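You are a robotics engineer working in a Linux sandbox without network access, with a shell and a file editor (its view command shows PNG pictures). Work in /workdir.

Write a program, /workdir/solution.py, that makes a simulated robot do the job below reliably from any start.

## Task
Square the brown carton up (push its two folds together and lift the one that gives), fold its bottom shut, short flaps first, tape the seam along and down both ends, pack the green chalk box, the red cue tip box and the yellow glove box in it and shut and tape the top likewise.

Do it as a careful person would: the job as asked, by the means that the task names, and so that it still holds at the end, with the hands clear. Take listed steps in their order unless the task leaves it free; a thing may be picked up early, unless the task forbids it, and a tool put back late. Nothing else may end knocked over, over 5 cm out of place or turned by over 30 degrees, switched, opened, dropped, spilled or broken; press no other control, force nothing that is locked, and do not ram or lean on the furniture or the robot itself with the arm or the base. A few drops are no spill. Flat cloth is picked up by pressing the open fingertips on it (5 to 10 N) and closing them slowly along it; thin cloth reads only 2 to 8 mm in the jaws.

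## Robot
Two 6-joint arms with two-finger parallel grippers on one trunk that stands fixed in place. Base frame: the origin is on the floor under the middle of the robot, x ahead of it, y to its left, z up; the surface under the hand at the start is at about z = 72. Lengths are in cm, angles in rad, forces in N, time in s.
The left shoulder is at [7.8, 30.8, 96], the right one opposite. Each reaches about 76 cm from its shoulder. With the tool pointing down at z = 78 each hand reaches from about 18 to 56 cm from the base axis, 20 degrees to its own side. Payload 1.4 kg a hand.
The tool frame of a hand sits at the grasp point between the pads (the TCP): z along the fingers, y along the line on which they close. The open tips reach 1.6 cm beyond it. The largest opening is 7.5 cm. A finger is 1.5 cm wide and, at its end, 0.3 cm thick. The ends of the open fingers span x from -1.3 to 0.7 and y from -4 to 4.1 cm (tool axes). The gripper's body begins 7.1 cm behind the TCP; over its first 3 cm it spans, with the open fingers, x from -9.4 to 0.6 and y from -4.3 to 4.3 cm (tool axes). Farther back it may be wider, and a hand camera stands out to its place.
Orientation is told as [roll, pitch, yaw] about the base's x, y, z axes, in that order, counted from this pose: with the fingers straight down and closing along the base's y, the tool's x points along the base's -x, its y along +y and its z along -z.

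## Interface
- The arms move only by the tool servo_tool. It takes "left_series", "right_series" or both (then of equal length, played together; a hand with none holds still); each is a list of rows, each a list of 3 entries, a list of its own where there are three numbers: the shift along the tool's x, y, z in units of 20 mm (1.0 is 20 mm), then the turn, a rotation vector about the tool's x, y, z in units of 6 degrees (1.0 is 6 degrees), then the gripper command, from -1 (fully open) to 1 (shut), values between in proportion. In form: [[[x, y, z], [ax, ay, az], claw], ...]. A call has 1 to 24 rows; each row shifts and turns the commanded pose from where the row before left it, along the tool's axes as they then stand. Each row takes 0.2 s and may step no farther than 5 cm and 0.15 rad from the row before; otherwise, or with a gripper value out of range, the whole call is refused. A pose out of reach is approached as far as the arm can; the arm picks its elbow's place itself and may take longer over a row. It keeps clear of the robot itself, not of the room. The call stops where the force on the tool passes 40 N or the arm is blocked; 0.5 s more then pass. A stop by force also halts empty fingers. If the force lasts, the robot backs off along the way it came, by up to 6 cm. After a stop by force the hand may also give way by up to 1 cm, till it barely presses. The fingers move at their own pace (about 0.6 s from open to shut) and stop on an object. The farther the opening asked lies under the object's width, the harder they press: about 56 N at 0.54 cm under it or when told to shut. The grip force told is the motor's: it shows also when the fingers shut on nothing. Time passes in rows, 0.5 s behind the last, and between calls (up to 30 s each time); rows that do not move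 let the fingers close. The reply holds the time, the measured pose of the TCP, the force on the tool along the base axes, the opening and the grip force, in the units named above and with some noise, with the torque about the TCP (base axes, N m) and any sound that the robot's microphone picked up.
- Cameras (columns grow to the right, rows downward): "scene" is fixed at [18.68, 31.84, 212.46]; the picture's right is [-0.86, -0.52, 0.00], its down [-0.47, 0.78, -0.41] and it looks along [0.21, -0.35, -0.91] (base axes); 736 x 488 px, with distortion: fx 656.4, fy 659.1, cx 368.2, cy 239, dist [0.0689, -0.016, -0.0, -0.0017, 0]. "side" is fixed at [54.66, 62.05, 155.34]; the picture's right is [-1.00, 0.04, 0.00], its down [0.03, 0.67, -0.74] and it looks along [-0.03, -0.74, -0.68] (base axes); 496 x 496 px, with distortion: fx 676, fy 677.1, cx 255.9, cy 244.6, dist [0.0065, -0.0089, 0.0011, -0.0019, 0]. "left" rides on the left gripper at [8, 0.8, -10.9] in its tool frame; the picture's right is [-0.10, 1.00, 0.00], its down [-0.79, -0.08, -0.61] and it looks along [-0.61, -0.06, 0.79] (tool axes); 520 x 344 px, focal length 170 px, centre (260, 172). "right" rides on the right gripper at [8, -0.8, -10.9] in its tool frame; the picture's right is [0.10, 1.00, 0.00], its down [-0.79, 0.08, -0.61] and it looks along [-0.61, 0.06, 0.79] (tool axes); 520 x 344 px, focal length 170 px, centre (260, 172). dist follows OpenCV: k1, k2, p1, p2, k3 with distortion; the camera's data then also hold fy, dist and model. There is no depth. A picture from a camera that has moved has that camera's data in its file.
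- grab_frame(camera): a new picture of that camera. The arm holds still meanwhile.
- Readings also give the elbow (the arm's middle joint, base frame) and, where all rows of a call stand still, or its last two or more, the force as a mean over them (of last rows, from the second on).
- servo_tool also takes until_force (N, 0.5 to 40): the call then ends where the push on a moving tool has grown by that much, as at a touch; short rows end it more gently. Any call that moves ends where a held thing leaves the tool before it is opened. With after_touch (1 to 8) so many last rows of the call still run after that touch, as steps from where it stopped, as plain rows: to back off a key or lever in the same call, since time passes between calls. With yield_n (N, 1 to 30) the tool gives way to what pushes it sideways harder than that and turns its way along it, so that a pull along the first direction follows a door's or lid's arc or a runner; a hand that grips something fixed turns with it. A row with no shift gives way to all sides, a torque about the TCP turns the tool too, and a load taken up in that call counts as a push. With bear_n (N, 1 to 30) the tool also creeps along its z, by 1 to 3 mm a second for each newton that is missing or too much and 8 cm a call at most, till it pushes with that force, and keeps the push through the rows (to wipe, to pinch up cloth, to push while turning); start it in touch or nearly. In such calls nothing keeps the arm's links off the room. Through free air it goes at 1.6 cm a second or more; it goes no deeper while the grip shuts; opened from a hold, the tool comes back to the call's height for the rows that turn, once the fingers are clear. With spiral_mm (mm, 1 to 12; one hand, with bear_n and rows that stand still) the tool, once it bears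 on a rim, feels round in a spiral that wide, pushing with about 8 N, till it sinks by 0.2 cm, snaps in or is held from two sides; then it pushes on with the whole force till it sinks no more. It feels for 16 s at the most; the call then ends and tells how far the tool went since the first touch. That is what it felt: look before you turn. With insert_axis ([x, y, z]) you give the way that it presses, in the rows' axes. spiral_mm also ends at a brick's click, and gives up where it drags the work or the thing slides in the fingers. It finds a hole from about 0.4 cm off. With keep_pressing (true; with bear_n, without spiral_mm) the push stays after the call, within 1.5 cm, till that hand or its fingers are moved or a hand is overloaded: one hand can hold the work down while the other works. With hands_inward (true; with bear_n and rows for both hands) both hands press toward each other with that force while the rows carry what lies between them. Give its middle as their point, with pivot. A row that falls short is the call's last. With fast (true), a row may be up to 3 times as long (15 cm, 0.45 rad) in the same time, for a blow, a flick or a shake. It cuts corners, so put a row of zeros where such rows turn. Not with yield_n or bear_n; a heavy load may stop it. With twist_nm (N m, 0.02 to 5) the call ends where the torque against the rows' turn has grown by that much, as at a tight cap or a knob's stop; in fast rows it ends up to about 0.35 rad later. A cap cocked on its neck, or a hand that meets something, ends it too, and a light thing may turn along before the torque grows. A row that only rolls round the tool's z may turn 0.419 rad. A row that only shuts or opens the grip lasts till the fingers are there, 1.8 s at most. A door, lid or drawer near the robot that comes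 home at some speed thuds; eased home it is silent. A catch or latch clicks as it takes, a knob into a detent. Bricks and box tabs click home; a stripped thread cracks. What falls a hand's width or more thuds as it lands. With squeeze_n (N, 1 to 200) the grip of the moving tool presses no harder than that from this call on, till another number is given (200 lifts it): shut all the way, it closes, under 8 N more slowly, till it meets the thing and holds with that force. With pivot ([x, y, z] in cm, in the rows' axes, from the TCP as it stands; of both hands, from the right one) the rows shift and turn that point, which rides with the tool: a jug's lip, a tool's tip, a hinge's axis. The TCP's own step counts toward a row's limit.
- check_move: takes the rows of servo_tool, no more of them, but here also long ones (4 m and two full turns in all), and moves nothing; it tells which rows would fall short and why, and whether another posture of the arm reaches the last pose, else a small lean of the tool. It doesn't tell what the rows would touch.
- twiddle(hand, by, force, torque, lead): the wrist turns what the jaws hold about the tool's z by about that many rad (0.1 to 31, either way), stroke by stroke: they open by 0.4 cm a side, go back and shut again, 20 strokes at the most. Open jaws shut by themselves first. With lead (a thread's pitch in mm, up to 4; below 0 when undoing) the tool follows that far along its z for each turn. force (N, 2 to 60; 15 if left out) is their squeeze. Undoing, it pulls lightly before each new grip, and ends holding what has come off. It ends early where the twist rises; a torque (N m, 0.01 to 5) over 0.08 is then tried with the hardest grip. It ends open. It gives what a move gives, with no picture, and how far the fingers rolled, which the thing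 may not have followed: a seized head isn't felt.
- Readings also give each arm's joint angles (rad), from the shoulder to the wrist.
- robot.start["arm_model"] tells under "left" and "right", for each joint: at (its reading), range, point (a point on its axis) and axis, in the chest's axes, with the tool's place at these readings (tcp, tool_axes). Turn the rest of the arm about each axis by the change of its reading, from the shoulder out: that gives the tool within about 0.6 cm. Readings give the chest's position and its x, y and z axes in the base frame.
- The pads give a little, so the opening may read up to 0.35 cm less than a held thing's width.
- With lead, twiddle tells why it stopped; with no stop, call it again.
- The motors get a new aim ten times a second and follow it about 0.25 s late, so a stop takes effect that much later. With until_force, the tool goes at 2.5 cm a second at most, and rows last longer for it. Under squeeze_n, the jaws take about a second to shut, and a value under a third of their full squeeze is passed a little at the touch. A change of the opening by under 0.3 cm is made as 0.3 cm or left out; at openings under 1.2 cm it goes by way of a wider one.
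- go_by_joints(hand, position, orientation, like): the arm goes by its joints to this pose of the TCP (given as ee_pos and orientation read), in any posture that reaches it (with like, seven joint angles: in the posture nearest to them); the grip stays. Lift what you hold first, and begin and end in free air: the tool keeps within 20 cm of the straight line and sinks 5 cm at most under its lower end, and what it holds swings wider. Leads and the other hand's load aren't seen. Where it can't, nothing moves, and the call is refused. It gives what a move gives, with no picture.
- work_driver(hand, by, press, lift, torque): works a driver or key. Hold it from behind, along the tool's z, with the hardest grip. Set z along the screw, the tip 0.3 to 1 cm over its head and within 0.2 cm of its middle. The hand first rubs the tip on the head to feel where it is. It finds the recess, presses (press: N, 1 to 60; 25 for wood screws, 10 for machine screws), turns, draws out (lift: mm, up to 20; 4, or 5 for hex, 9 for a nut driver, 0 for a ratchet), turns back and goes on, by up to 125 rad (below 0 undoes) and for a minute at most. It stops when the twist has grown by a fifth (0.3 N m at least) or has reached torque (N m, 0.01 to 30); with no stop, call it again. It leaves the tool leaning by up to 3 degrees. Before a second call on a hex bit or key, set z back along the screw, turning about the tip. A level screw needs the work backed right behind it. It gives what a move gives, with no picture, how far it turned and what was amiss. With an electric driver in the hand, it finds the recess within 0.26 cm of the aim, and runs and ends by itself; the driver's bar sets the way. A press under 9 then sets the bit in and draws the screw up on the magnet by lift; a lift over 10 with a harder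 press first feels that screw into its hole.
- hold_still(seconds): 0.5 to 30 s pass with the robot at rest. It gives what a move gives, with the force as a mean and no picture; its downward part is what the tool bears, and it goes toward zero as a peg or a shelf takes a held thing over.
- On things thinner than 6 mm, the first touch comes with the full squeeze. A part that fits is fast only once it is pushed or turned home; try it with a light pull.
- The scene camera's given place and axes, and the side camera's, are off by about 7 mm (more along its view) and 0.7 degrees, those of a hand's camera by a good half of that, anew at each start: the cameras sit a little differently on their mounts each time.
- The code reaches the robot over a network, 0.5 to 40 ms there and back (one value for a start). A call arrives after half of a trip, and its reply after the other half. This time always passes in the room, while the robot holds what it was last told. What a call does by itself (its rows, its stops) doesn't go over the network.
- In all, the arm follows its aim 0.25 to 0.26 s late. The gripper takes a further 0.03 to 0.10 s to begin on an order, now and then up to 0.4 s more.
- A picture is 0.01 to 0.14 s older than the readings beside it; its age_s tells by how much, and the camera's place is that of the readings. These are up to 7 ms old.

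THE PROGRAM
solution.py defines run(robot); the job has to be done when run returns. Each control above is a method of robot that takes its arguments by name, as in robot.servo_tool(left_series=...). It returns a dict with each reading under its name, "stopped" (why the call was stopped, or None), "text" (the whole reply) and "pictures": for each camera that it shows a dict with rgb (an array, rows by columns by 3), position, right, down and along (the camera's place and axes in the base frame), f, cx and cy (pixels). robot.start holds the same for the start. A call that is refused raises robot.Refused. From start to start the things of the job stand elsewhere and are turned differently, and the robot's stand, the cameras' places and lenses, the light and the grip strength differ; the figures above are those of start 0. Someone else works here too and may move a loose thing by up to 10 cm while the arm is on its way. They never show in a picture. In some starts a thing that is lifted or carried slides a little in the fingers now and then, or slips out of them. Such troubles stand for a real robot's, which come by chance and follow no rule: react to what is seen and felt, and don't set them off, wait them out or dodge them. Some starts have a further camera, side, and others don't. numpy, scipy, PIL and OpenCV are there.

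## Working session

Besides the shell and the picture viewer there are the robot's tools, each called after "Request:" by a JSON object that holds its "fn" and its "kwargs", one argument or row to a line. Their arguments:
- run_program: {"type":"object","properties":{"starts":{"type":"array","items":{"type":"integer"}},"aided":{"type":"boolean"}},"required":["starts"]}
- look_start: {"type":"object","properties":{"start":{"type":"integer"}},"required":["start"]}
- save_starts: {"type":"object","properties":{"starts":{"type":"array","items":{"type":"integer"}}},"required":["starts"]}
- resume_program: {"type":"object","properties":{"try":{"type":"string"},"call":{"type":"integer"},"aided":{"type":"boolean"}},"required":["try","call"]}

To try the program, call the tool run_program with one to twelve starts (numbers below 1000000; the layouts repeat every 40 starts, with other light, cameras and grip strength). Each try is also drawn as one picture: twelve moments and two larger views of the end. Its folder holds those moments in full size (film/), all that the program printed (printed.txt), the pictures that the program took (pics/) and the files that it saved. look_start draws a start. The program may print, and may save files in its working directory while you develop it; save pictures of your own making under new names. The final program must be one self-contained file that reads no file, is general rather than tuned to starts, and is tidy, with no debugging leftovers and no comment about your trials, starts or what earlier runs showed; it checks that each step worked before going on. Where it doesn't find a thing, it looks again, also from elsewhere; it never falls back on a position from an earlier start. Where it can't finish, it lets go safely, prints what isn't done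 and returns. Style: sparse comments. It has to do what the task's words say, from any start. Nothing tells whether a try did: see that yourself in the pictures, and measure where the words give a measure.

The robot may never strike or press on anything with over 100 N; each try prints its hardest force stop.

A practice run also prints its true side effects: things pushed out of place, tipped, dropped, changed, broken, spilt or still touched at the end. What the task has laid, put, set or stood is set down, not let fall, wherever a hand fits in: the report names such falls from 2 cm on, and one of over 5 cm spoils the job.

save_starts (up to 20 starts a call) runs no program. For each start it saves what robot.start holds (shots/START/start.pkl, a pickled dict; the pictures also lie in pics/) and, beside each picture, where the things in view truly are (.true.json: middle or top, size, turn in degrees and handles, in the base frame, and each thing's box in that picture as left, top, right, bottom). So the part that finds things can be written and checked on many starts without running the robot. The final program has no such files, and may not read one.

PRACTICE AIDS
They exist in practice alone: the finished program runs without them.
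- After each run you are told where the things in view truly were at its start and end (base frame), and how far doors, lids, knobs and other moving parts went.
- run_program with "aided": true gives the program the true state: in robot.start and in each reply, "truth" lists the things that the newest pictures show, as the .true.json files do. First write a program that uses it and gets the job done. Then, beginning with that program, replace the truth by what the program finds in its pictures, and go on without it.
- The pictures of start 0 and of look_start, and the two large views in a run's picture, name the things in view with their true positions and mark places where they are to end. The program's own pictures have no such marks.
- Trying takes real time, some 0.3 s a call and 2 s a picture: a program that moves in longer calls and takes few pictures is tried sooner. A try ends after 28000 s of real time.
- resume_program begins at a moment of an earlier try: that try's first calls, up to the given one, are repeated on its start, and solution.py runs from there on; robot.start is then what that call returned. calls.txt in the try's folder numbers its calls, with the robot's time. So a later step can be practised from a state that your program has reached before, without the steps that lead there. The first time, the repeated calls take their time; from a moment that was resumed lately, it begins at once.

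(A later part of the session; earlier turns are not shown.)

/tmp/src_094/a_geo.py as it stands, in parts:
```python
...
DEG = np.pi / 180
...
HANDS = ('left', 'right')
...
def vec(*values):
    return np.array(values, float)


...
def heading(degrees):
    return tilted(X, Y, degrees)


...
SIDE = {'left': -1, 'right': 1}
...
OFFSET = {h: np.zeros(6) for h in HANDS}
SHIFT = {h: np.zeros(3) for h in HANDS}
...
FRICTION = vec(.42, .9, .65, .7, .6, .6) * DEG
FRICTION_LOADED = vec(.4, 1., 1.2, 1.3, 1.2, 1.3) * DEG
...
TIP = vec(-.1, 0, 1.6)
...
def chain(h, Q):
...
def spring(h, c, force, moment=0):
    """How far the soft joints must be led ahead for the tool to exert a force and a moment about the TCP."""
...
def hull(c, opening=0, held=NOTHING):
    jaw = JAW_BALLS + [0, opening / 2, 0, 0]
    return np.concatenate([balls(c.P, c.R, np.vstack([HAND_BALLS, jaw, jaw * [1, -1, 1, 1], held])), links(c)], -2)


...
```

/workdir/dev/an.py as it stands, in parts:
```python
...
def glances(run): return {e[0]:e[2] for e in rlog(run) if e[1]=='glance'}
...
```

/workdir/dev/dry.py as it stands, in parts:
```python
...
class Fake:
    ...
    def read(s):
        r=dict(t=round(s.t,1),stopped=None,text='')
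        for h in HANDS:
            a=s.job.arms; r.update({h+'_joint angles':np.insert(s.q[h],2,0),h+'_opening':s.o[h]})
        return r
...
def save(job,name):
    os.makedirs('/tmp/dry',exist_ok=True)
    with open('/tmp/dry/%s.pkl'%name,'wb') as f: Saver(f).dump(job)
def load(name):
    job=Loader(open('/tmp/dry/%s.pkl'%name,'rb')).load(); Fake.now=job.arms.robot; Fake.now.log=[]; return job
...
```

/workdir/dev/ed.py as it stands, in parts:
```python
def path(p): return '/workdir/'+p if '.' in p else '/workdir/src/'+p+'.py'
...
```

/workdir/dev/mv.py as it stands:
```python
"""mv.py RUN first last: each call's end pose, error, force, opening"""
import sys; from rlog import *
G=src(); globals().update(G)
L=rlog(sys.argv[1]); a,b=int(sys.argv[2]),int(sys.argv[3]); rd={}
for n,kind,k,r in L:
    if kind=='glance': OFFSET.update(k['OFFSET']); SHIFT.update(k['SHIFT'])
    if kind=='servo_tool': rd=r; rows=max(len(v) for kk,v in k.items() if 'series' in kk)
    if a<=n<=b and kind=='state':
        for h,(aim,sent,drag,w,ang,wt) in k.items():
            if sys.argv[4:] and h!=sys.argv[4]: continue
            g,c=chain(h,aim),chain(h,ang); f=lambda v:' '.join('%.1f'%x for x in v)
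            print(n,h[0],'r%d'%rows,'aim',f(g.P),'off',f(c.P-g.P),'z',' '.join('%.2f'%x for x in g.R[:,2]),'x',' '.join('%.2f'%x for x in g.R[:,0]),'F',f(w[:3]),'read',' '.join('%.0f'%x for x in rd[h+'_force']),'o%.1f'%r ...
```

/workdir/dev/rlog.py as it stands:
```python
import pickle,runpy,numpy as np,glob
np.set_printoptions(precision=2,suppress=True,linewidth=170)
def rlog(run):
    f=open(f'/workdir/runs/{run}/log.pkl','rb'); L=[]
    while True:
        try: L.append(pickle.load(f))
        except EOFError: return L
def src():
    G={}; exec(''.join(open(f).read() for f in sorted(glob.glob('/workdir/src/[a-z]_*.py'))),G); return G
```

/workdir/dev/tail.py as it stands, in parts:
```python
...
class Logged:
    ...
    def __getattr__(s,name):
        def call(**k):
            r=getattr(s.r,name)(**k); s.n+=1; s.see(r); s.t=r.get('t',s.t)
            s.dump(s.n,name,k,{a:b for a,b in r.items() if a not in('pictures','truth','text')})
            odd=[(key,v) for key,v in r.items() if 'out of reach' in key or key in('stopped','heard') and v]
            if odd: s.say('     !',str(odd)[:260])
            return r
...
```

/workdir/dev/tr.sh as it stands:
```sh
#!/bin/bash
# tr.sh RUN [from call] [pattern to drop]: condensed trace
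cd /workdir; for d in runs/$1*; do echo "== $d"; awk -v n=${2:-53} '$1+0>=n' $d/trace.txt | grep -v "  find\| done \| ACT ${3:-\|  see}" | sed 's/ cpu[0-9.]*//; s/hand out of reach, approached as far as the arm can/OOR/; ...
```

```bash
cd /workdir; cat > dev/sq3.py <<'E'
"""sq3.py runs...: compliance at the squaring poses (push direction p, up z)"""
from an import *
import sys
for run in sys.argv[1:]:
    L=rlog(run); tr=open(f'/workdir/runs/{run}/trace.txt').read().split('\n'); G_=glances(run)
    for k,l in enumerate(tr):
        if 'ACT squaring' not in l: continue
        a=int(l.split()[0]); g=G_[max(n for n in G_ if n<=a)]
        OFFSET.update(g['OFFSET']); SHIFT.update(g['SHIFT']); e=heading(g['T']['brown carton']['yaw'])
        S=[(x[0],x[2]) for x in L if x[1]=='state' and a<x[0]]; out=[]; R_={x[0]:x[3] for x in L if x[1]=='servo_tool'}
        for h in HANDS:
            q=S[1][1][h][0]; c=chain(h,q); p=-SIDE[h]*e; B=np.array([p,np.cross(Z,p),Z])
            C=np.array([B@((lambda d:d.P+d.R@TIP)(chain(h,q+spring(h,c,f*.1)))-c.P-c.R@TIP)*10 for f in B]); K=np.linalg.inv(C)
            out.append('%s Cpp%.2f Cpz%.2f Czz%.2f Cpt%.2f Kpp%.1f Kpz%.1f Kzz%.1f'%(h[0],C[0,0],C[0,2],C[2,2],C[0,1],K[0,0],K[0,2],K[2,2])+' F '+' '.join('%.0f,%.0f'%tuple((-B@R_[n][h+'_force'])[::2]) for n,_ in S[1:3]))
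        print(run[9:],a,*out)
E
dev/py dev/sq3.py 094_start{41,45,46,47,50,57,63,68}
```

```text
41 75 l Cpp0.71 Cpz0.10 Czz0.85 Cpt-0.20 Kpp2.0 Kpz-1.2 Kzz2.9 F -1,-7 6,-9 r Cpp0.38 Cpz0.13 Czz0.31 Cpt0.15 Kpp3.9 Kpz-2.1 Kzz4.5 F -2,-8 7,-2
45 106 l Cpp0.57 Cpz0.09 Czz0.46 Cpt-0.12 Kpp2.0 Kpz-0.7 Kzz2.8 F -4,-6 9,-3 r Cpp0.31 Cpz0.16 Czz0.12 Cpt-0.14 Kpp12.5 Kpz-16.4 Kzz31.3 F 2,-17 4,-2
45 141 l Cpp0.65 Cpz-0.03 Czz0.52 Cpt-0.17 Kpp1.8 Kpz-0.7 Kzz5.1 F -0,-9 5,0 r Cpp0.23 Cpz0.15 Czz0.22 Cpt-0.07 Kpp9.8 Kpz-7.1 Kzz10.0 F 3,-8 2,4
45 182 l Cpp0.67 Cpz-0.02 Czz0.46 Cpt-0.14 Kpp1.6 Kpz-0.4 Kzz4.1 F 1,-7 1,1 r Cpp0.24 Cpz0.17 Czz0.21 Cpt-0.07 Kpp11.3 Kpz-9.2 Kzz12.5 F 5,-14 -1,0
45 217 l Cpp0.60 Cpz0.04 Czz0.46 Cpt-0.17 Kpp2.0 Kpz-0.9 Kzz3.7 F -4,-7 8,-2 r Cpp0.22 Cpz0.15 Czz0.22 Cpt-0.06 Kpp10.1 Kpz-7.4 Kzz10.4 F 1,-9 8,-4
46 102 l Cpp0.74 Cpz0.01 Czz0.66 Cpt-0.12 Kpp1.5 Kpz-0.4 Kzz2.7 F -4,-6 8,-4 r Cpp0.27 Cpz0.14 Czz0.21 Cpt-0.02 Kpp6.4 Kpz-4.7 Kzz8.6 F 0,-10 7,-5
47 75 l Cpp0.63 Cpz0.01 Czz0.60 Cpt-0.14 Kpp1.8 Kpz-0.5 Kzz2.6 F -6,-7 9,-3 r Cpp0.31 Cpz0.08 Czz0.19 Cpt-0.11 Kpp5.4 Kpz-4.9 Kzz12.9 F 0,-4 5,2
47 148 l Cpp0.62 Cpz0.10 Czz0.60 Cpt-0.15 Kpp2.0 Kpz-0.9 Kzz2.9 F -2,-7 8,-5 r Cpp0.32 Cpz0.15 Czz0.33 Cpt0.04 Kpp4.1 Kpz-1.9 Kzz3.9 F -1,-8 9,-4
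50 75 l Cpp0.53 Cpz0.16 Czz0.70 Cpt-0.19 Kpp3.1 Kpz-1.7 Kzz3.1 F 2,-8 8,-11 r Cpp0.43 Cpz0.14 Czz0.38 Cpt0.08 Kpp2.7 Kpz-1.1 Kzz3.1 F -1,-6 10,-4
50 112 l Cpp0.64 Cpz0.12 Czz0.79 Cpt-0.18 Kpp2.7 Kpz-2.1 Kzz4.4 F 1,-8 7,-12 r Cpp0.39 Cpz0.15 Czz0.39 Cpt0.04 Kpp3.0 Kpz-1.1 Kzz3.0 F -2,-7 8,-2
50 149 l Cpp0.62 Cpz0.13 Czz0.79 Cpt-0.18 Kpp2.9 Kpz-2.2 Kzz4.4 F 1,-9 6,-11 r Cpp0.42 Cpz0.12 Czz0.35 Cpt0.13 Kpp3.1 Kpz-1.5 Kzz3.8 F -0,-6 9,-3
50 172 l Cpp0.65 Cpz0.10 Czz0.80 Cpt-0.18 Kpp2.6 Kpz-1.9 Kzz4.3 F 3,-10 6,-9 r Cpp0.38 Cpz0.15 Czz0.38 Cpt0.04 Kpp3.1 Kpz-1.2 Kzz3.1 F -1,-6 9,-4
50 195 l Cpp0.63 Cpz0.09 Czz0.74 Cpt-0.19 Kpp2.2 Kpz-1.2 Kzz2.8 F -0,-7 3,-2 r Cpp0.40 Cpz0.14 Czz0.33 Cpt0.04 Kpp2.9 Kpz-1.2 Kzz3.6 F 1,-8 4,1
57 90 l Cpp0.66 Cpz0.04 Czz0.55 Cpt-0.15 Kpp1.7 Kpz-0.6 Kzz3.2 F -1,-5 9,-5 r Cpp0.28 Cpz0.15 Czz0.22 Cpt-0.04 Kpp5.9 Kpz-4.1 Kzz7.5 F -1,-8 10,-9
63 73 l Cpp0.74 Cpz-0.00 Czz0.76 Cpt-0.14 Kpp1.5 Kpz-0.4 Kzz2.5 F -4,-7 7,-3 r Cpp0.33 Cpz0.14 Czz0.22 Cpt-0.05 Kpp4.4 Kpz-2.9 Kzz6.6 F 1,-9 12,-12
68 87 l Cpp0.71 Cpz-0.04 Czz0.58 Cpt-0.13 Kpp1.5 Kpz-0.2 Kzz3.2 F -4,-8 10,-5 r Cpp0.31 Cpz0.09 Czz0.19 Cpt-0.18 Kpp7.6 Kpz-7.2 Kzz13.8 F 2,-5 2,3
68 129 l Cpp0.54 Cpz0.08 Czz0.50 Cpt-0.12 Kpp2.1 Kpz-0.7 Kzz2.6 F -6,-6 11,-4 r Cpp0.30 Cpz0.09 Czz0.20 Cpt-0.14 Kpp6.7 Kpz-6.0 Kzz12.3 F 2,-6 2,4
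68 168 l Cpp0.55 Cpz0.10 Czz0.49 Cpt-0.12 Kpp2.1 Kpz-0.7 Kzz2.7 F -3,-6 12,-5 r Cpp0.24 Cpz0.14 Czz0.19 Cpt-0.06 Kpp9.2 Kpz-7.8 Kzz12.4 F 3,-12 1,-2
68 322 l Cpp0.57 Cpz0.08 Czz0.46 Cpt-0.12 Kpp2.0 Kpz-0.6 Kzz2.8 F 1,-6 12,-4 r Cpp0.36 Cpz0.05 Czz0.22 Cpt-0.22 Kpp6.2 Kpz-5.3 Kzz11.7 F 4,-22 14,-14
68 362 l Cpp0.51 Cpz0.10 Czz0.48 Cpt-0.09 Kpp2.2 Kpz-0.7 Kzz2.5 F -1,-4 13,-4 r Cpp0.25 Cpz0.10 Czz0.24 Cpt-0.16 Kpp10.2 Kpz-7.5 Kzz11.1 F 2,-10 3,1
68 436 l Cpp0.52 Cpz0.06 Czz0.45 Cpt-0.18 Kpp2.5 Kpz-1.0 Kzz3.2 F -5,-5 10,-4 r Cpp0.25 Cpz0.10 Czz0.25 Cpt-0.15 Kpp9.4 Kpz-6.8 Kzz10.3 F 4,-16 2,2
68 475 l Cpp0.60 Cpz-0.02 Czz0.56 Cpt-0.19 Kpp2.2 Kpz-1.4 Kzz5.7 F -1,-11 8,-9 r Cpp0.23 Cpz0.17 Czz0.21 Cpt0.00 Kpp11.6 Kpz-10.0 Kzz13.8 F 8,-17 26,-24
68 497 l Cpp0.60 Cpz-0.02 Czz0.56 Cpt-0.19 Kpp2.2 Kpz-1.4 Kzz5.7 F -0,-10 9,-10 r Cpp0.24 Cpz0.17 Czz0.21 Cpt0.00 Kpp11.6 Kpz-9.9 Kzz13.7 F 10,-18 2,4
```

```bash
cd /workdir; cat dev/spy.py dev/sp.sh dev/mk.sh; sed -n '90,130p' dev/tail.py; sed -n '1,/^class Lying/p' src/e_things.py | grep -n -A12 "class Carton\|def blocks"| head -70
```

```text
# dev: picture and truth after each way of a move inside the acts
def spy_on(names,split=True,cams=('side',)):
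    old=Arms.move; oldperf=Job.perform; state={'on':None}
    def perform(j,thing,planner):
        def p():
            plan=planner(); name=plan.act.__qualname__.split('.')[0]
            if name not in names: return plan
            def act(arms):
                state['on']=thing
                try: return plan.act(arms)
                finally: state['on']=None
            act.__qualname__=name
            return plan._replace(act=act)
        return oldperf(j,thing,p)
    Job.perform=perform
    def snap(a,hands):
        L=GL['L']; th=state['on']
        for cam in cams:
            r=L.grab_frame(camera=cam); cv2.imwrite('spy%04d_%s.jpg'%(L.n,cam),r['pictures'][cam]['rgb'][...,::-1])
        try: x,more,_=true_x(th,L.T)
        except Exception as e: x,more=th.x,'?'
        s=''
        for h in HANDS:
            p,R=a.pose(h); g,G=a.goal(h); s+=' %s%s lag%s F%s w%.1f'%(h[0],fm((p+R@TIP-th.at)@th.axes),fm((p-g)@th.axes),np.int32(np.round(vec(*a.read[h+'_force'])@th.axes)),a.width(h))
        L.say('  spy',fm(np.r_[(x[:2]-th.x[:2])@th.axes[:2,:2],x[2]-th.x[2]]),np.int32(np.nan_to_num(x[3:],nan=-99)),more,s)
    def move(a,step=2.5,swing=.09,rows=1,squeeze=None,**hands):
        if state['on'] is None: return old(a,step,swing,rows,squeeze,**hands)
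        hands={h:[w] if isinstance(w,Way) else w for h,w in hands.items()}; n=max(map(len,hands.values()))
        for i in range(0,n,split or n):
            try: old(a,step,swing,rows,squeeze,**{h:w[i:i+(split or n)] or [Way()] for h,w in hands.items()})
            finally: snap(a,hands)
    Arms.move=move
#!/bin/bash
# sp.sh RUN [from] [to]: spy trace
cd /workdir; awk -v a=${2:-0} -v b=${3:-99999} '$1+0>=a && $1+0<=b' runs/$1/trace.txt | grep -v " done " | sed 's/  */ /g; s/ z12.[567] tilt90//; s/\[ /[/g; s/ cpu[0-9.]*//; s/ spy//; s/-0\.0/0/g; s/\b0\././g; s/; the commanded pose is now the measured one//' | cut -c1-200
#!/bin/bash
# mk.sh [UPTO] [RESUME run] : build solution.py with the dev tail
cd /workdir; echo -e "\nUPTO=${1:-99}; RESUME='${2:-}'" > /tmp/cfg.py; python3 dev/build.py dev/tail.py /tmp/cfg.py "${@:3}"; python3 -m py_compile solution.py
        job=d['job']; L.step=d['step']; L.n=d['n']; L.T={**d['T'],**L.T}; OFFSET.update(d['OFFSET']); SHIFT.update(d['SHIFT'])
    else: job=Job(L)
    instrument(L,job); steps=job.steps(); GL['L']=L
    for i,(name,step) in list(enumerate(steps))[L.step:UPTO]:
        L.step=i; L.say('STEP',i,name); L.mark()
        try: step()
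        except Trouble as e:
            L.say('STOPPED',e); print('STOPPED',name,':',str(e)[:150],'t%.0f'%L.t); job.arms.let_go(); return
        except Exception:
            L.say('CRASH',traceback.format_exc()); print('CRASH',name,traceback.format_exc()[-300:]); return
        if i==0: L.say('  corner',fm(job.bench.corner),fm([bearing(job.bench.inward[0])]),'offsets',*(fm(OFFSET[h]/DEG) for h in HANDS),'fixed',len(job.bench.fixed))
    L.step+=1; L.mark(); L.say('END'); print('END t%.0f'%L.t)
26:    def blocks(self):
27-        return [b @ self.axes.T + [self.at, 0 * Z, 0 * Z, 0 * Z] for b in self.parts()]
28-
29-    def outline(self, x=None):
30-        """Points that cover its foot, for any number of poses."""
31-        x = self.x if x is None else x
32-        return place(x[..., :1] * X + x[..., 1:2] * Y + (TABLE + 1) * Z, spin(2, x[..., 2] * DEG), self.rim())
33-
34-    def rim(self):
35-        corners = np.vstack([SIGNS @ b for b in self.parts()])
36-        low, high = corners.min(0), corners.max(0)
37-        xs, ys = (np.linspace(a, b, int((b - a) / 2.5) + 2) for a, b in zip(low[:2], high[:2]))
38-        return np.vstack([np.transpose(combinations(*grid, [0])) for grid in (
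--
111:class Carton(Thing):
112-    """Made of sheets, each given by its middle and two half edges."""
113-    name, paint, least = 'carton', 'brown', .55
114-
115-    def parts(self):
116-        return [block(m, a, b, .2 * unit(np.cross(a, b))) for m, a, b in zip(*(s[0] for s in self.sheets(self.x[None])))]
117-
118-    def shape(self, x):
119-        m, a, b = self.sheets(x)
120-        return {'brown': posed(x, np.stack([m - a - b, m + a - b, m + a + b, m - a + b], -2))}
121-
122-
123-class Lying(Carton):
```

```bash
cd /workdir; dev/tr.sh 094_start46 280 '\|plan' | cut -c1-150 | grep -v "heard" | head -60
```

```text
== runs/094_start46
 304 631 see carton off0.6 [43.0 -8.5 144.9 -2.1 92.0 92.0 90.0 90.0] err [0.0 0.3 -0.1 -0.3 0.7 -0.8 -0.4 -0.3] z12.6 tilt90 f0.96/2.9
 304 631 STEP 5 turning it over
 310 642 see carton off0.4 [43.0 -8.7 145.4 -2.1 92.0 92.0 90.0 90.0] err [-0.0 0.0 0.4 -0.3 0.7 -0.8 -0.4 -0.3] z12.6 tilt90 f0.98/1.9
 326 673 see carton off5.1 [45.2 -6.3 153.4 -6.2 0.0 0.0 -0.0 -0.0] err [2.6 3.5 3.4 -4.2 0.2 0.1 -43.4 nan] z10.3 tilt180 (old 322) f0.74/3.0 f0.73/3
 326 673 STEP 6 packing the green box
 331 681 see green box off0.3 [48.0 14.1 131.6] err [0.2 0.3 -1.4] z1.4 tilt0 f0.78/2.0
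 337 692 see green box off0.6 [48.1 13.7 133.5] err [0.3 -0.1 0.5] z1.4 tilt0 f0.79/1.4
 342 702 ! [('stopped', 'stopped in row 4 (left hand): the held thing left the tool')]
 342 702 TROUBLE stopped in row 4 (left hand): the held thing left the tool
 344 704 ! [('stopped', 'stopped in row 1 (left hand): the held thing left the tool')]
 359 725 see green box off3.4 [48.2 11.6 120.0] err [0.4 0.2 2.0] z1.4 tilt0 f0.73/1.8 f0.74/1.8
 364 735 see green box off0.5 [48.1 11.3 117.5] err [0.3 -0.1 -0.5] z1.4 tilt0 f0.76/1.1
 370 751 TROUBLE the green box has not gone in
 385 777 see green box off1.4 [48.4 12.2 121.9] err [0.3 0.3 0.9] z1.4 tilt0 f0.67/2.7
 391 789 see green box off0.4 [48.3 12.0 120.9] err [0.2 0.1 -0.1] z1.4 tilt0 f0.81/0.8
 397 806 TROUBLE the green box has not gone in
 412 829 see green box off1.2 [48.4 12.8 124.7] err [0.3 0.3 1.7] z1.4 tilt0 f0.70/1.9
 417 835 see green box off0.5 [48.2 12.6 122.6] err [0.1 0.1 -0.4] z1.4 tilt0 f0.80/0.9
 423 852 TROUBLE the green box has not gone in
 438 877 see green box off1.2 [48.4 13.4 126.8] err [0.3 0.4 0.8] z1.4 tilt0 f0.69/2.0
 443 886 see green box off0.4 [48.2 13.1 126.1] err [0.1 0.1 0.1] z1.4 tilt0 f0.81/1.0
 449 903 TROUBLE the green box has not gone in
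 464 929 see green box off1.0 [48.5 14.0 127.5] err [0.3 0.4 0.5] z1.4 tilt0 f0.65/2.0
 469 938 see green box off2.9 [51.2 14.5 128.2] err [-0.0 0.2 0.2] z1.4 tilt0 f0.82/1.2
 475 948 see green box off0.3 [51.5 14.5 128.1] err [0.3 0.2 0.1] z1.4 tilt0 f0.74/1.6
 484 971 STEP 7 packing the red box
 489 981 see red box off0.8 [56.6 6.9 26.3] err [0.1 0.2 2.3] z1.5 tilt0 f0.53/2.6
 493 985 see red box off0.3 [56.5 6.8 24.9] err [0.0 0.1 0.9] z1.5 tilt0 f0.72/1.3
 502 999 see red box off0.8 [49.1 12.0 24.1] err [-0.0 0.3 0.1] z1.5 tilt0 f0.58/2.1
 507 1008 see red box None [49.1 12.0 24.1] err [-0.0 0.3 0.1] z1.5 tilt0 f0.15/1.6
 512 1017 see red box off0.3 [49.2 11.9 25.7] err [0.1 0.2 1.7] z1.5 tilt0 f0.66/2.8
 522 1046 STEP 8 packing the yellow box
 528 1060 see yellow box None [66.8 -1.4 126.0] err [0.2 0.0 -1.0] z1.7 tilt0 f0.16/3.0 f0.16/3.0
 533 1063 see yellow box None [66.8 -1.4 126.0] err [0.2 0.0 -1.0] z1.7 tilt0 f0.15/3.0 f0.15/3.0
 538 1066 see yellow box None [66.8 -1.4 126.0] err [0.2 0.0 -1.0] z1.7 tilt0 f0.16/3.0 f0.16/3.0
 538 1066 STOPPED the yellow box is not to be seen
```

```bash
cd /workdir; cat dev/an.py | cut -c1-200 | head -50; dev/py dev/mv.py 094_start46 311 321 | cut -c1-150 | awk 'NR<3 || NR>4'
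```

```text
import sys,os,pickle,glob,re; sys.path.insert(0,'/workdir/dev')
os.environ['OMP_NUM_THREADS']=os.environ['OPENBLAS_NUM_THREADS']='1'
from rlog import src,rlog
import numpy as np
GG=src(); globals().update(GG)
np.set_printoptions(precision=2,suppress=True,linewidth=190)
class Loader(pickle.Unpickler):
    def persistent_load(s,k): return None if k=='robot' else GG[k]
def ck(run,n):
    f=[f for f in sorted(glob.glob(f'/workdir/runs/{run}/ck*.pkl')) if int(f[-8:-4])<=n][-1]
    d=Loader(open(f,'rb')).load(); OFFSET.update(d['OFFSET']); SHIFT.update(d['SHIFT']); return d
def calls(run): return {e[0]:e for e in rlog(run) if e[1] not in('view','glance','state')}
def q(r,h): return np.delete(r[h+'_joint angles'],2)
def views(run,L=None):
    out={}
    for e in L or rlog(run):
        if e[1]=='view': v=View.__new__(View); v.__dict__.update(e[2]); v.rgb=cv2.imdecode(v.rgb,1); out[e[0]]=v
    return out
def moves(run,a,b,hands=HANDS,frame_=None):
    """tip positions after calls a..b in a frame (origin, axes)"""
    ck(run,a); C=calls(run); o,A=frame_ or (0*Z,np.eye(3))
    for n in range(a,b+1):
        if n in C and 'left_joint angles' in C[n][3]:
            r=C[n][3]; s=''
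            for h in hands: c=chain(h,q(r,h)+OFFSET[h]); s+=' %s tip%s F%s w%.1f'%(h[0],(c.P+c.R@TIP-o)@A,np.round(vec(*r[h+'_force'])@A),r[h+'_opening'])
            print(n,'%.0f'%r['t'],s)
    for h in hands: print(h,'z',c.R[:,2]@A if h==hands[-1] else chain(h,q(r,h)+OFFSET[h]).R[:,2]@A,'x',chain(h,q(r,h)+OFFSET[h]).R[:,0]@A)
def glances(run): return {e[0]:e[2] for e in rlog(run) if e[1]=='glance'}
def flatframe(run,n):
    f=glances(run)[n]['T']['brown carton']; return vec(*f['centre'][:2],72),spin(2,f['yaw']*DEG)
def survey(run):
    """bench and sights of the tour"""
    d=ck(run,max(n for n in [int(f[-8:-4]) for f in glob.glob(f'/workdir/runs/{run}/ck*.pkl')] if n<60)); b=d['job'].bench; V=list(views(run).values())[:23]
    for v in V: v.C,v.A=v.told; OFFSET0={h:OFFSET[h].copy() for h in HANDS}
    S={h:SHIFT[h].copy() for h in HANDS}
    for v in V:
        if v.camera in HANDS:
            h=v.camera; at,axes=b.eyes.mount[h]; C,A=v.told; v.told=C,A
        v.C,v.A=b.eyes.locate(v,b.eyes.fix[v.camera])
    return d,b,[Sight(v,b.white[v.camera]) for v in V]
def draw(v,shape,x,col=(0,255,0),im=None,k=1):
    im=cv2.resize(v.rgb[...,::-1],None,fx=k,fy=k,interpolation=cv2.INTER_CUBIC) if im is None else im
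    for paint,pol in shape(vec(*x)[None]).items(): cv2.polylines(im,np.int32((v.project(pol[0])+.5)*k*16-8),True,col,1,cv2.LINE_AA,4)
    return im
def crop(im,v,p,r,k=1,size=300):
    c=(v.project(p)+.5)*k; r=r*v.f[0]/norm(p-v.C)*k; M=np.float32([[size/2/r,0,size/2-c[0]*size/2/r],[0,size/2/r,size/2-c[1]*size/2/r]]); return cv2.warpAffine(im,M,(size,size),flags=cv2.INTER_CUBIC)
def sheet(ims,cols,name='a'):
    ims=list(ims)+[0*ims[0]]*(-len(ims)%cols); cv2.imwrite(f'/workdir/v/{name}.jpg',np.vstack([np.hstack(ims[i:i+cols]) for i in range(0,len(ims),cols)]))
def gun_x(T): g=T['red tape gun']; return vec(*(vec(*g['centre'])+spin(2,g['yaw']*DEG)@[3.75,.85,0])[:2],g['yaw'])
def acts(run,name):
311 l r3 aim 49.8 -1.3 81.2 off -0.7 0.1 -0.9 z -0.04 -0.91 -0.42 x -0.58 0.36 -0.73 F 0.0 0.0 0.0 read 9 -1 -4 o0.0
311 r r3 aim 38.9 -17.6 81.2 off -0.3 0.1 -0.0 z 0.51 0.70 -0.50 x -0.82 0.58 -0.02 F 0.0 0.0 0.0 read -4 -1 4 o0.0
313 l r15 aim 49.5 -1.7 90.2 off -0.9 -0.1 -1.8 z -0.04 -0.91 -0.42 x -0.58 0.36 -0.73 F -4.0 -5.7 0.0 read 3 4 -1 o0.0
313 r r15 aim 39.2 -17.2 90.2 off 0.2 0.1 -0.0 z 0.51 0.70 -0.50 x -0.82 0.58 -0.02 F 4.0 5.7 0.0 read -4 -5 -5 o0.0
314 l r1 aim 49.5 -1.7 90.2 off -0.9 -0.1 -1.8 z -0.04 -0.91 -0.42 x -0.58 0.36 -0.73 F -3.5 -4.9 0.0 read 5 4 -4 o0.0
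314 r r1 aim 39.2 -17.2 90.2 off 0.2 0.1 0.0 z 0.51 0.70 -0.50 x -0.82 0.58 -0.02 F 3.5 4.9 0.0 read -2 -4 -4 o0.0
315 l r8 aim 51.1 -2.9 94.0 off -2.6 -2.0 0.1 z -0.04 -0.91 -0.42 x -0.58 0.36 -0.73 F -3.5 -4.9 0.0 read -11 3 -2 o0.0
315 r r8 aim 40.8 -18.4 94.0 off 0.6 0.4 0.3 z 0.51 0.70 -0.50 x -0.82 0.58 -0.02 F 3.5 4.9 0.0 read -0 2 -5 o0.0
317 l r10 aim 49.5 -1.7 89.5 off -2.2 -2.0 0.9 z -0.04 -0.91 -0.42 x -0.58 0.36 -0.73 F -3.5 -4.9 0.0 read 10 -4 1 o0.0
317 r r10 aim 39.2 -17.2 89.5 off 0.7 0.5 1.0 z 0.51 0.70 -0.50 x -0.82 0.58 -0.02 F 3.5 4.9 0.0 read -1 -3 4 o0.0
318 l r12 aim 46.2 0.6 85.5 off -0.3 -2.8 4.8 z -0.04 -0.91 -0.42 x -0.58 0.36 -0.73 F -3.5 -4.9 0.0 read 8 -5 7 o0.0
318 r r12 aim 35.9 -14.9 85.5 off 3.6 0.4 4.6 z 0.51 0.70 -0.50 x -0.82 0.58 -0.02 F 3.5 4.9 0.0 read 2 -4 11 o0.0
319 l r8 aim 46.2 0.6 81.7 off -0.5 -3.2 8.2 z -0.04 -0.91 -0.42 x -0.58 0.36 -0.73 F -3.5 -4.9 0.0 read -0 0 18 o0.0
319 r r8 aim 35.9 -14.9 81.7 off 4.4 1.7 7.8 z 0.51 0.70 -0.50 x -0.82 0.58 -0.02 F 3.5 4.9 0.0 read -2 0 19 o0.0
320 l r3 aim 47.0 -0.0 81.5 off -1.5 -3.0 8.5 z -0.04 -0.91 -0.42 x -0.58 0.36 -0.73 F -3.5 -4.9 0.0 read -8 3 17 o0.0
320 r r3 aim 36.8 -15.5 81.5 off 3.8 2.3 7.8 z 0.51 0.70 -0.50 x -0.82 0.58 -0.02 F 3.5 4.9 0.0 read -4 6 19 o0.0
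321 l r5 aim 48.7 2.4 81.5 off -1.0 -1.8 7.9 z -0.04 -0.91 -0.42 x -0.58 0.36 -0.73 F 0.0 0.0 0.0 read -11 1 16 o0.0
321 r r5 aim 35.0 -17.9 81.5 off 3.7 1.6 8.3 z 0.51 0.70 -0.50 x -0.82 0.58 -0.02 F 0.0 0.0 0.0 read 0 6 22 o0.0
```

```bash
cd /workdir; cat > dev/fr.py <<'E'
"""fr.py runs: joint error (deg) at the end of free calls, by friction direction"""
from an import *
import sys
rows=[]
for k,run in enumerate(sys.argv[1:]):
    for e in rlog(run):
        if e[1]=='glance': OFFSET.update(e[2]['OFFSET'])
        if e[1]=='servo_tool': last=e
        if e[1]=='state' and not last[3]['stopped'] and not any('out of reach' in x for x in last[3]):
            for h,(aim,sent,drag,w,ang,wt) in e[2].items():
                if not w.any() and not wt: rows.append((k,h=='left',e[0],*aim,*drag,*((ang-aim)/DEG),*((q(last[3],h)-sent)/DEG)))
A=np.array(rows); np.save('/tmp/fr.npy',A)
for k,run in enumerate(sys.argv[1:]):
    for l in (1,0):
        B=A[(A[:,0]==k)&(A[:,1]==l)]; s=''
        for j in range(4):
            up,dn=B[B[:,9+j]>.99,21+j],B[B[:,9+j]<-.99,21+j]; iq=lambda v:np.subtract(*np.percentile(v,[84,16]))/2
            s+=' | %.2f %.2f (%.2f)'%((np.median(dn)-np.median(up))/2,(np.median(dn)+np.median(up))/2,(iq(up)+iq(dn))/2)
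        print(run[9:],'rl'[l],len(B),s)
E
dev/py dev/fr.py 094_start{41,45,46,47,50,57,63,68}
```

```text
41 l 51  | 0.49 -0.10 (0.16) | 1.34 0.02 (0.38) | 1.07 0.05 (0.35) | 1.35 0.07 (0.35)
41 r 92  | 0.38 -0.12 (0.12) | 1.19 -0.25 (0.42) | 1.03 0.47 (0.53) | 0.91 0.08 (0.46)
45 l 220  | 0.44 0.00 (0.19) | 1.28 0.13 (0.47) | 0.87 0.18 (0.43) | 1.03 0.07 (0.73)
45 r 173  | 0.39 -0.06 (0.26) | 0.98 0.10 (0.40) | 0.86 0.14 (0.41) | 1.19 -0.01 (0.49)
46 l 114  | 0.25 -0.14 (0.22) | 1.47 -0.00 (0.44) | 0.96 0.18 (0.56) | 1.29 0.15 (0.66)
46 r 106  | 0.48 -0.06 (0.26) | 1.17 0.12 (0.45) | 0.90 0.14 (0.45) | 1.30 -0.02 (0.84)
47 l 103  | 0.34 -0.01 (0.14) | 1.35 -0.08 (0.56) | 1.02 0.21 (0.56) | 1.18 -0.07 (0.70)
47 r 131  | 0.47 -0.13 (0.17) | 1.21 0.04 (1.01) | 1.00 0.16 (0.52) | 1.00 -0.01 (0.65)
50 l 74  | 0.36 -0.03 (0.18) | 1.43 -0.07 (0.35) | 0.99 0.23 (0.29) | 1.23 -0.00 (0.39)
50 r 123  | 0.41 0.01 (0.18) | 1.08 0.18 (0.47) | 0.99 0.06 (0.42) | 1.12 -0.00 (0.53)
57 l 134  | 0.51 0.03 (0.25) | 1.31 -0.08 (0.68) | 0.95 0.20 (0.87) | 0.98 -0.07 (0.81)
57 r 141  | 0.28 0.03 (0.25) | 0.97 -0.17 (0.52) | 0.87 0.30 (0.38) | 1.15 0.03 (0.48)
63 l 147  | 0.46 0.02 (0.21) | 1.42 0.05 (0.51) | 1.00 0.18 (0.43) | 1.28 -0.19 (0.57)
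63 r 149  | 0.28 0.12 (0.54) | 1.11 -0.02 (0.95) | 0.93 0.10 (0.66) | 1.09 0.30 (1.24)
68 l 121  | 0.35 0.07 (0.28) | 1.24 0.05 (0.56) | 0.73 -0.03 (0.51) | 1.06 0.04 (0.53)
68 r 138  | 0.40 0.03 (0.31) | 0.90 -0.06 (0.57) | 0.83 0.18 (0.46) | 1.10 -0.15 (0.73)
```

```bash
cd /workdir; cat > /tmp/t.py <<'E'
from an import *
A=np.load('/tmp/fr.npy')
for l,h in ((1,'left'),(0,'right')):
    B=A[A[:,1]==l]; Q=B[:,3:9]; c=chain(h,Q); rad=c.turret[...,0]
    hand=c.P-c.R[...,2]*11
    r=lambda p,o:((p-o)*rad).sum(1)
    G=[r(hand,c.shoulder),r(hand,c.shoulder)*1+r(c.bend,c.shoulder)*.7+r(c.elbow,c.shoulder)*1.,r(hand,c.elbow)+.7*r(c.bend,c.elbow),r(hand,c.bend),r(hand,c.bend),r(hand,c.bend)]
    for j in range(6):
        d=B[:,9+j]; m=abs(d)>.99; y=B[m,21+j]; g=abs(G[j][m]); d=d[m]
        M=np.c_[-d,-d*g,1+0*d,G[j][m]]; w=np.ones(len(y))
        for _ in range(20): x=np.linalg.lstsq(M*w[:,None],y*w,rcond=None)[0]; res=y-M@x; w=1/np.sqrt(1+(res/.3)**2)
        mad=lambda v:1.48*np.median(abs(v))
        edges=np.percentile(g,[0,25,50,75,100])
        print(h,j,'fric %.2f+%.4f g, bias %.2f+%.4f g'%tuple(x),'now %.2f const %.2f fit %.2f'%(mad(y+d*FRICTION[j]/DEG),mad(y-d*np.median(y*d)),mad(res)),' '.join('%.0f:%.2f'%((a+b)/2,np.median(-(y*d)[(g>=a)&(g<=b)])) for a,b in zip(edges,edges[1:])))
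E
dev/py /tmp/t.py
```

```text
left 0 fric 0.74+-0.0090 g, bias 0.01+-0.0010 g now 0.22 const 0.22 fit 0.23 21:0.51 34:0.44 42:0.34 52:0.35
left 1 fric 0.39+0.0138 g, bias 0.15+0.0007 g now 0.73 const 0.53 fit 0.34 29:1.01 67:1.19 85:1.50 106:1.60
left 2 fric 0.25+0.0176 g, bias 0.01+0.0035 g now 0.58 const 0.52 fit 0.45 22:0.70 38:0.85 41:0.99 48:1.11
left 3 fric 0.98+0.0425 g, bias -0.05+0.0129 g now 0.85 const 0.62 fit 0.58 1:1.02 2:1.06 4:1.07 8:1.37
left 4 fric 1.02+0.0028 g, bias 0.31+-0.0436 g now 0.70 const 0.50 fit 0.41 1:0.77 2:1.12 4:0.96 8:1.06
left 5 fric 0.89+0.0038 g, bias 0.01+-0.0023 g now 0.54 const 0.41 fit 0.41 1:0.89 2:0.97 4:0.81 8:0.94
right 0 fric 0.42+-0.0011 g, bias 0.03+-0.0021 g now 0.25 const 0.25 fit 0.24 14:0.36 23:0.44 31:0.39 48:0.38
right 1 fric 0.36+0.0138 g, bias 0.09+0.0010 g now 0.51 const 0.53 fit 0.35 20:0.73 45:0.91 64:1.16 97:1.57
right 2 fric 0.37+0.0150 g, bias 0.10+0.0011 g now 0.54 const 0.48 fit 0.39 16:0.65 34:0.89 42:1.00 47:0.99
right 3 fric 1.08+0.0116 g, bias 0.01+-0.0001 g now 0.81 const 0.55 fit 0.54 1:1.16 2:1.10 4:1.11 8:1.18
right 4 fric 1.01+-0.0062 g, bias 0.13+-0.0237 g now 0.63 const 0.49 fit 0.43 1:0.96 2:1.01 4:0.90 9:0.92
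right 5 fric 0.86+-0.0060 g, bias 0.05+0.0022 g now 0.55 const 0.47 fit 0.47 1:0.87 2:0.79 4:0.89 9:0.82
```

```bash
cd /workdir; cat > /tmp/t.py <<'E'
from an import *
rows={}
for run in ['094_start%d'%s for s in (45,46,47,57,63)]:
    for e in rlog(run):
        if e[1]=='glance': OFFSET.update(e[2]['OFFSET'])
        if e[1]=='servo_tool': last=e
        if e[1]=='state' and not last[3]['stopped'] and not any('out of reach' in x for x in last[3]):
            for h,(aim,sent,drag,w,ang,wt) in e[2].items():
                if not w.any() and wt:
                    c=chain(h,aim); hand=c.P-11*c.R[:,2]; o=c.turret[:,0]
                    F=vec(.4,.38+.0138*abs((hand+.7*c.bend+c.elbow-2.7*c.shoulder)@o),.31+.0163*abs((hand+.7*c.bend-1.7*c.elbow)@o),1.08,1,.87)
                    comp=(FRICTION_LOADED if wt>2 else FRICTION)/DEG
                    rows.setdefault(wt,[]).append(np.r_[drag,(ang-aim)/DEG-comp*drag+F*drag])
for wt,A in rows.items():
    A=np.array(A); print(wt,len(A))
    for j in range(6):
        up,dn=A[A[:,j]>.99,6+j],A[A[:,j]<-.99,6+j]; iq=lambda v:np.subtract(*np.percentile(v,[84,16]))/2
        print('  ',j,len(up),len(dn),'more fric %.2f bias %.2f (%.2f)'%((np.median(dn)-np.median(up))/2,(np.median(dn)+np.median(up))/2,(iq(up)+iq(dn))/2))
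E
dev/py /tmp/t.py; grep -n "FRICTION" src/*.py dev/dry.py
```

```text
1.5 98
   0 50 43 more fric -0.07 bias 0.01 (0.26)
   1 68 28 more fric 0.07 bias -0.13 (0.54)
   2 60 33 more fric -0.08 bias -0.08 (0.54)
   3 32 65 more fric 0.07 bias -0.05 (0.93)
   4 40 43 more fric -0.22 bias 0.07 (0.26)
   5 51 38 more fric -0.13 bias 0.11 (0.31)
4.6 79
   0 36 41 more fric -0.05 bias 0.04 (0.32)
   1 61 16 more fric 0.21 bias -0.05 (0.33)
   2 25 42 more fric 0.03 bias 0.08 (0.32)
   3 39 39 more fric 0.28 bias 0.25 (1.07)
   4 36 37 more fric 0.09 bias 0.27 (0.44)
   5 38 40 more fric -0.05 bias 0.03 (0.38)
src/a_geo.py:154:FRICTION = vec(.42, .9, .65, .7, .6, .6) * DEG
src/a_geo.py:155:FRICTION_LOADED = vec(.4, 1., 1.2, 1.3, 1.2, 1.3) * DEG
src/b_arm.py:64:        free = Q + (FRICTION_LOADED if load.weight > 2 else FRICTION) * drags
```

```bash
cd /workdir; dev/tr.sh 094_start63 340 '\|plan\|heard' | cut -c1-150 | grep -v "see.*off0" | head -50; dev/tr.sh 094_start57 340 '\|plan\|heard\|  see' | cut -c1-130 | head -20
```

```text
== runs/094_start63
 341 672 STEP 5 turning it over
 363 716 see carton off1.8 [41.7 -5.4 144.7 2.5 0.0 0.0 -0.0 -0.0] err [-0.6 0.1 -0.3 -0.3 -0.1 -1.2 -1.5 -1.1] z5.2 tilt90 f0.90/3.0
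 363 716 STEP 6 packing the green box
 382 753 STEP 7 packing the red box
 388 764 see red box off2.0 [57.5 7.7 -20.7] err [-0.7 -0.0 -0.7] z1.5 tilt0 f0.73/2.0
 397 781 ! [('stopped', 'stopped in row 4 (left hand): the held thing left the tool')]
 397 781 TROUBLE stopped in row 4 (left hand): the held thing left the tool
 408 796 see red box off1.7 [59.0 7.2 -16.6] err [-0.5 -0.1 -0.6] z1.5 tilt0 f0.69/2.0
 417 812 ! [('stopped', 'stopped in row 1 (left hand): the held thing left the tool')]
 417 812 TROUBLE stopped in row 1 (left hand): the held thing left the tool
 428 828 see red box off1.5 [60.5 6.5 -10.9] err [-0.7 -0.0 2.1] z1.5 tilt0 f0.43/2.1
 441 861 STEP 8 packing the yellow box
 460 888 see yellow box off1.3 [56.6 9.8 13.0] err [-0.7 -0.3 -1.0] z1.7 tilt0 f0.80/2.6
 477 918 see carton off2.1 [38.2 -3.3 142.5 3.3 0.0 0.0 0.0 -0.0] err [-0.6 0.1 -0.5 0.7 1.2 -1.2 -1.4 -1.1] z5.2 tilt90 f0.78/3.0
 504 970 STEP 9 folding its top shut
 541 1034 see carton off1.5 [38.8 -3.0 139.5 2.0 92.0 92.0 0.0 -0.0] err [-0.4 0.1 -0.5 -0.9 -2.3 5.7 -0.9 -0.9] z5.2 tilt90 f0.75/2.7
 586 1115 STEP 10 taping its top
 598 1132 TROUBLE the fingers have not closed on the handle
 613 1151 see tape gun off3.9 [39.1 -39.6 -67.6] err [-1.1 0.2 -0.6] z2.9 tilt0 f0.66/2.6 f0.66/2.6
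 620 1165 TROUBLE the fingers have not closed on the handle
 635 1185 see tape gun off5.0 [40.4 -42.1 -79.0] err [-1.1 0.3 -1.0] z2.9 tilt0 f0.66/2.5 f0.66/2.5
 665 1258 ! [('right OOR', 'row 5 (row 5: the other arm; short by 0.8 cm and 0.0 rad)')]
 666 1259 ! [('right OOR', 'row 1 (row 1: the other arm; short by 2.2 cm and 0.0 rad)')]
 666 1259 TROUBLE right OOR: row 1 (row 1: the other arm; short by 2.2 cm and 0.0 rad)
 722 1370 ! [('right OOR', 'row 7 (row 7: the other arm; short by 1.5 cm and 0.0 rad)')]
 722 1370 TROUBLE right OOR: row 7 (row 7: the other arm; short by 1.5 cm and 0.0 rad)
 740 1398 STOPPED right OOR: row 7 (row 7: the other arm; short by 1.5 cm and 0.0 rad)
== runs/094_start57
 344 663 STEP 6 packing the green box
 381 731 STEP 7 packing the red box
 413 790 STEP 8 packing the yellow box
 440 834 ! [('stopped', 'stopped in row 4 (right hand): the held thing left the tool')]
 440 834 TROUBLE stopped in row 4 (right hand): the held thing left the tool
 469 881 STEP 9 folding its top shut
 521 961 ! [('stopped', 'stopped in row 4 (left hand): the held thing left the tool')]
 575 1050 STEP 10 taping its top
 602 1095 TROUBLE the roller has not come up onto the carton
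 666 1221 STEP 11 putting the tape gun back
 684 1247 STEP 12 drawing the hands back
 686 1254 END
```

```bash
cd /workdir; awk '$1+0>=586 && $1+0<=740' runs/094_start63/trace.txt | grep "plan\|ACT\|gun" | cut -c1-130 | head -30; dev/py dev/mv.py 094_start63 595 598 right | cut -c1-150;  dev/py dev/mv.py 094_start63 663 666 | cut -c1-150; dev/py dev/mv.py 094_start63 722 722 | cut -c1-150; ls dev
```

```text
 591  1121   see tape gun off0.7 [36.6 -37.7 -63.1] err [-1.1 0.0 -1.1] z2.9 tilt0 f0.70/2.6 cpu0.9
 591  1121  plan taking right room3.0 cpu0.0
 595  1126   see tape gun off0.2 [36.7 -37.5 -63.0] err [-1.0 0.2 -1.0] z2.9 tilt0 f0.84/2.0 cpu0.9
 595  1126  ACT taking
 613  1151   see tape gun off3.9 [39.1 -39.6 -67.6] err [-1.1 0.2 -0.6] z2.9 tilt0 f0.66/2.6 f0.66/2.6 cpu4.2
 613  1151  plan taking right room2.7 cpu0.0
 617  1159   see tape gun off0.5 [39.3 -39.7 -66.3] err [-0.9 0.2 0.7] z2.9 tilt0 f0.85/1.5 cpu0.9
 617  1159  ACT taking
 635  1185   see tape gun off5.0 [40.4 -42.1 -79.0] err [-1.1 0.3 -1.0] z2.9 tilt0 f0.66/2.5 f0.66/2.5 cpu3.9
 635  1185  plan taking right room3.0 cpu0.0
 639  1193   see tape gun off0.4 [40.6 -42.3 -78.2] err [-1.0 0.1 -0.2] z2.9 tilt0 f0.89/1.1 cpu0.8
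 639  1193  ACT taking
 643  1200  plan taping left right room0.4 cpu0.1
 649  1210  ACT taping
 689  1294   see tape gun off0.8 [40.4 -43.0 -78.8] err [-1.0 0.2 -0.8] z2.9 tilt0 f0.67/2.5 cpu0.8
 689  1294  plan taking right room2.8 cpu0.0
 694  1303   see tape gun off0.2 [40.4 -43.1 -79.0] err [-1.0 0.0 -1.0] z2.9 tilt0 f0.90/0.7 cpu0.8
 694  1303  ACT taking
 698  1311  plan taping left right room0.3 cpu0.1
 703  1318  ACT taping
596 r r4 aim 30.2 -30.8 75.8 off 0.1 -1.2 2.4 z 0.15 -0.31 -0.94 x 0.43 -0.84 0.34 F 0.0 0.0 0.0 read -1 0 14 o4.5
597 r r3 aim 30.2 -30.8 74.3 off 1.4 -1.7 3.7 z 0.15 -0.31 -0.94 x 0.43 -0.84 0.34 F 0.0 0.0 0.0 read -4 2 19 o4.5
598 r r7 aim 30.2 -30.8 74.3 off 1.9 -1.7 3.8 z 0.15 -0.31 -0.94 x 0.43 -0.84 0.34 F 0.0 0.0 0.0 read -2 1 16 o0.0
663 r r5 aim 22.7 10.9 98.2 off 0.0 0.4 -0.7 z 0.72 0.62 -0.31 x 0.09 -0.53 -0.84 F 0.0 0.0 0.0 read -0 -8 -4 o2.2
664 l r14 aim 40.3 2.7 87.3 off 0.2 0.4 -1.1 z -0.24 -0.34 -0.91 x -0.91 0.39 0.10 F 0.0 0.0 0.0 read 2 -1 -3 o0.0
666 r r2 aim 22.1 11.5 107.1 off 0.2 1.0 -3.3 z 0.72 0.62 -0.31 x 0.09 -0.53 -0.84 F 0.0 0.0 0.0 read 2 0 -9 o2.2
666 r r2 aim 22.1 11.5 107.1 off 0.2 1.0 -3.3 z 0.72 0.62 -0.31 x 0.09 -0.53 -0.84 F 0.0 0.0 0.0 read 2 0 -9 o2.2
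722 r r7 aim 22.1 11.7 108.6 off 0.2 0.1 -1.6 z 0.72 0.62 -0.31 x 0.09 -0.53 -0.84 F 0.0 0.0 0.0 read 2 -0 -8 o2.2
__pycache__
acc.py
all.sh
an.py
arm.py
ba.py
build.py
caltest.py
cap.py
chroma.py
clear.py
dry.py
ed.py
edges.pkl
errfit.py
fake.py
fake2.py
fr.py
guardfit.py
keepfit.py
keepfit2.py
keepfit3.py
keepfit4.py
keepfit5.py
kin.py
lay.py
lay2.py
layouts.py
lib.py
logw.py
mk.sh
mont.py
mv.py
plan.py
py
rich.py
rlog.py
seetest.py
sfm.py
sp.sh
spy.py
sq.py
sq2.py
sq3.py
steps.py
tail.py
tr.sh
util.py
wmap.py
```

```bash
cd /workdir; cat > /tmp/t.py <<'E'
from an import *
import glob
for d in sorted(glob.glob('/workdir/runs/09[0-9]_start*')):
    run=d.split('/')[-1]
    if not os.path.exists(d+'/trace.txt') or 'other arm' not in open(d+'/trace.txt').read(): continue
    sent={}
    for e in rlog(run):
        if e[1]=='glance': OFFSET.update(e[2]['OFFSET']); SHIFT.update(e[2]['SHIFT'])
        if e[1]=='servo_tool': last=e
        if e[1]=='state':
            for h,s in e[2].items(): sent[h]=s
            why=[v for k,v in last[3].items() if 'out of reach' in k and 'other arm' in v]
            if why and len(sent)==2:
                r=last[3]; out=[]
                for Q in ({h:q(r,h)+OFFSET[h] for h in HANDS},{h:sent[h][1]+OFFSET[h] for h in HANDS}):
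                    A,B=(hull(chain(h,Q[h]),r[h+'_opening']) for h in HANDS); g=norm(A[:,None,:3]-B[None,:,:3],axis=-1)-A[:,None,3]-B[None,:,3]
                    out.append('%.1f %s'%(g.min(),np.array(np.unravel_index(g.argmin(),g.shape))))
                print(run,e[0],*out,why[0][-30:])
E
dev/py /tmp/t.py
```

```text
090_start11 381 0.9 [13 22] 1.6 [13 22] ; short by 1.2 cm and 0.0 rad)
090_start11 381 0.9 [13 22] 1.6 [13 22] ; short by 1.2 cm and 0.0 rad)
090_start11 388 1.0 [13 22] 1.7 [13 22] short by 0.8 cm and 0.017 rad)
090_start11 388 1.0 [13 22] 1.7 [13 22] short by 0.8 cm and 0.017 rad)
090_start11 389 1.0 [13 22] 1.3 [13 22] short by 1.7 cm and 0.017 rad)
090_start11 391 1.1 [13 22] 1.0 [13 22] short by 1.5 cm and 0.035 rad)
090_start11 391 1.1 [13 22] 1.0 [13 22] short by 1.5 cm and 0.035 rad)
090_start11 393 2.2 [13 22] 1.0 [13 22] short by 2.1 cm and 0.017 rad)
090_start11 393 2.2 [13 22] 1.0 [13 22] short by 2.1 cm and 0.017 rad)
090_start11 407 1.2 [13 22] 1.1 [13 22] ; short by 1.2 cm and 0.0 rad)
090_start11 407 1.2 [13 22] 1.1 [13 22] ; short by 1.2 cm and 0.0 rad)
090_start11 411 1.2 [13 22] 0.5 [13 22] ; short by 1.9 cm and 0.0 rad)
090_start11 463 4.8 [15 11] 3.9 [16  9] short by 1.5 cm and 0.035 rad)
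090_start11 463 4.8 [15 11] 3.9 [16  9] short by 1.5 cm and 0.035 rad)
090_start11 463 4.8 [15 11] 3.9 [16  9] short by 1.5 cm and 0.035 rad)
092_start11 96 1.7 [22 11] 0.4 [22 11] short by 2.2 cm and 0.105 rad)
092_start11 96 1.7 [22 11] 0.4 [22 11] short by 2.2 cm and 0.105 rad)
092_start11 98 1.7 [22 11] 0.3 [22 11]  short by 1.4 cm and 0.07 rad)
092_start11 100 1.7 [22 11] 0.3 [22 11]  short by 1.5 cm and 0.07 rad)
092_start11 108 1.9 [23  9] 0.4 [20  9] short by 0.8 cm and 0.035 rad)
092_start11 111 1.9 [23  9] -0.2 [20  9] short by 1.9 cm and 0.035 rad)
094_start63 666 3.7 [15 12] 1.8 [15  9] ; short by 2.2 cm and 0.0 rad)
094_start63 666 3.7 [15 12] 1.8 [15  9] ; short by 2.2 cm and 0.0 rad)
094_start63 722 2.5 [15 12] 1.6 [15  9] ; short by 1.5 cm and 0.0 rad)
```

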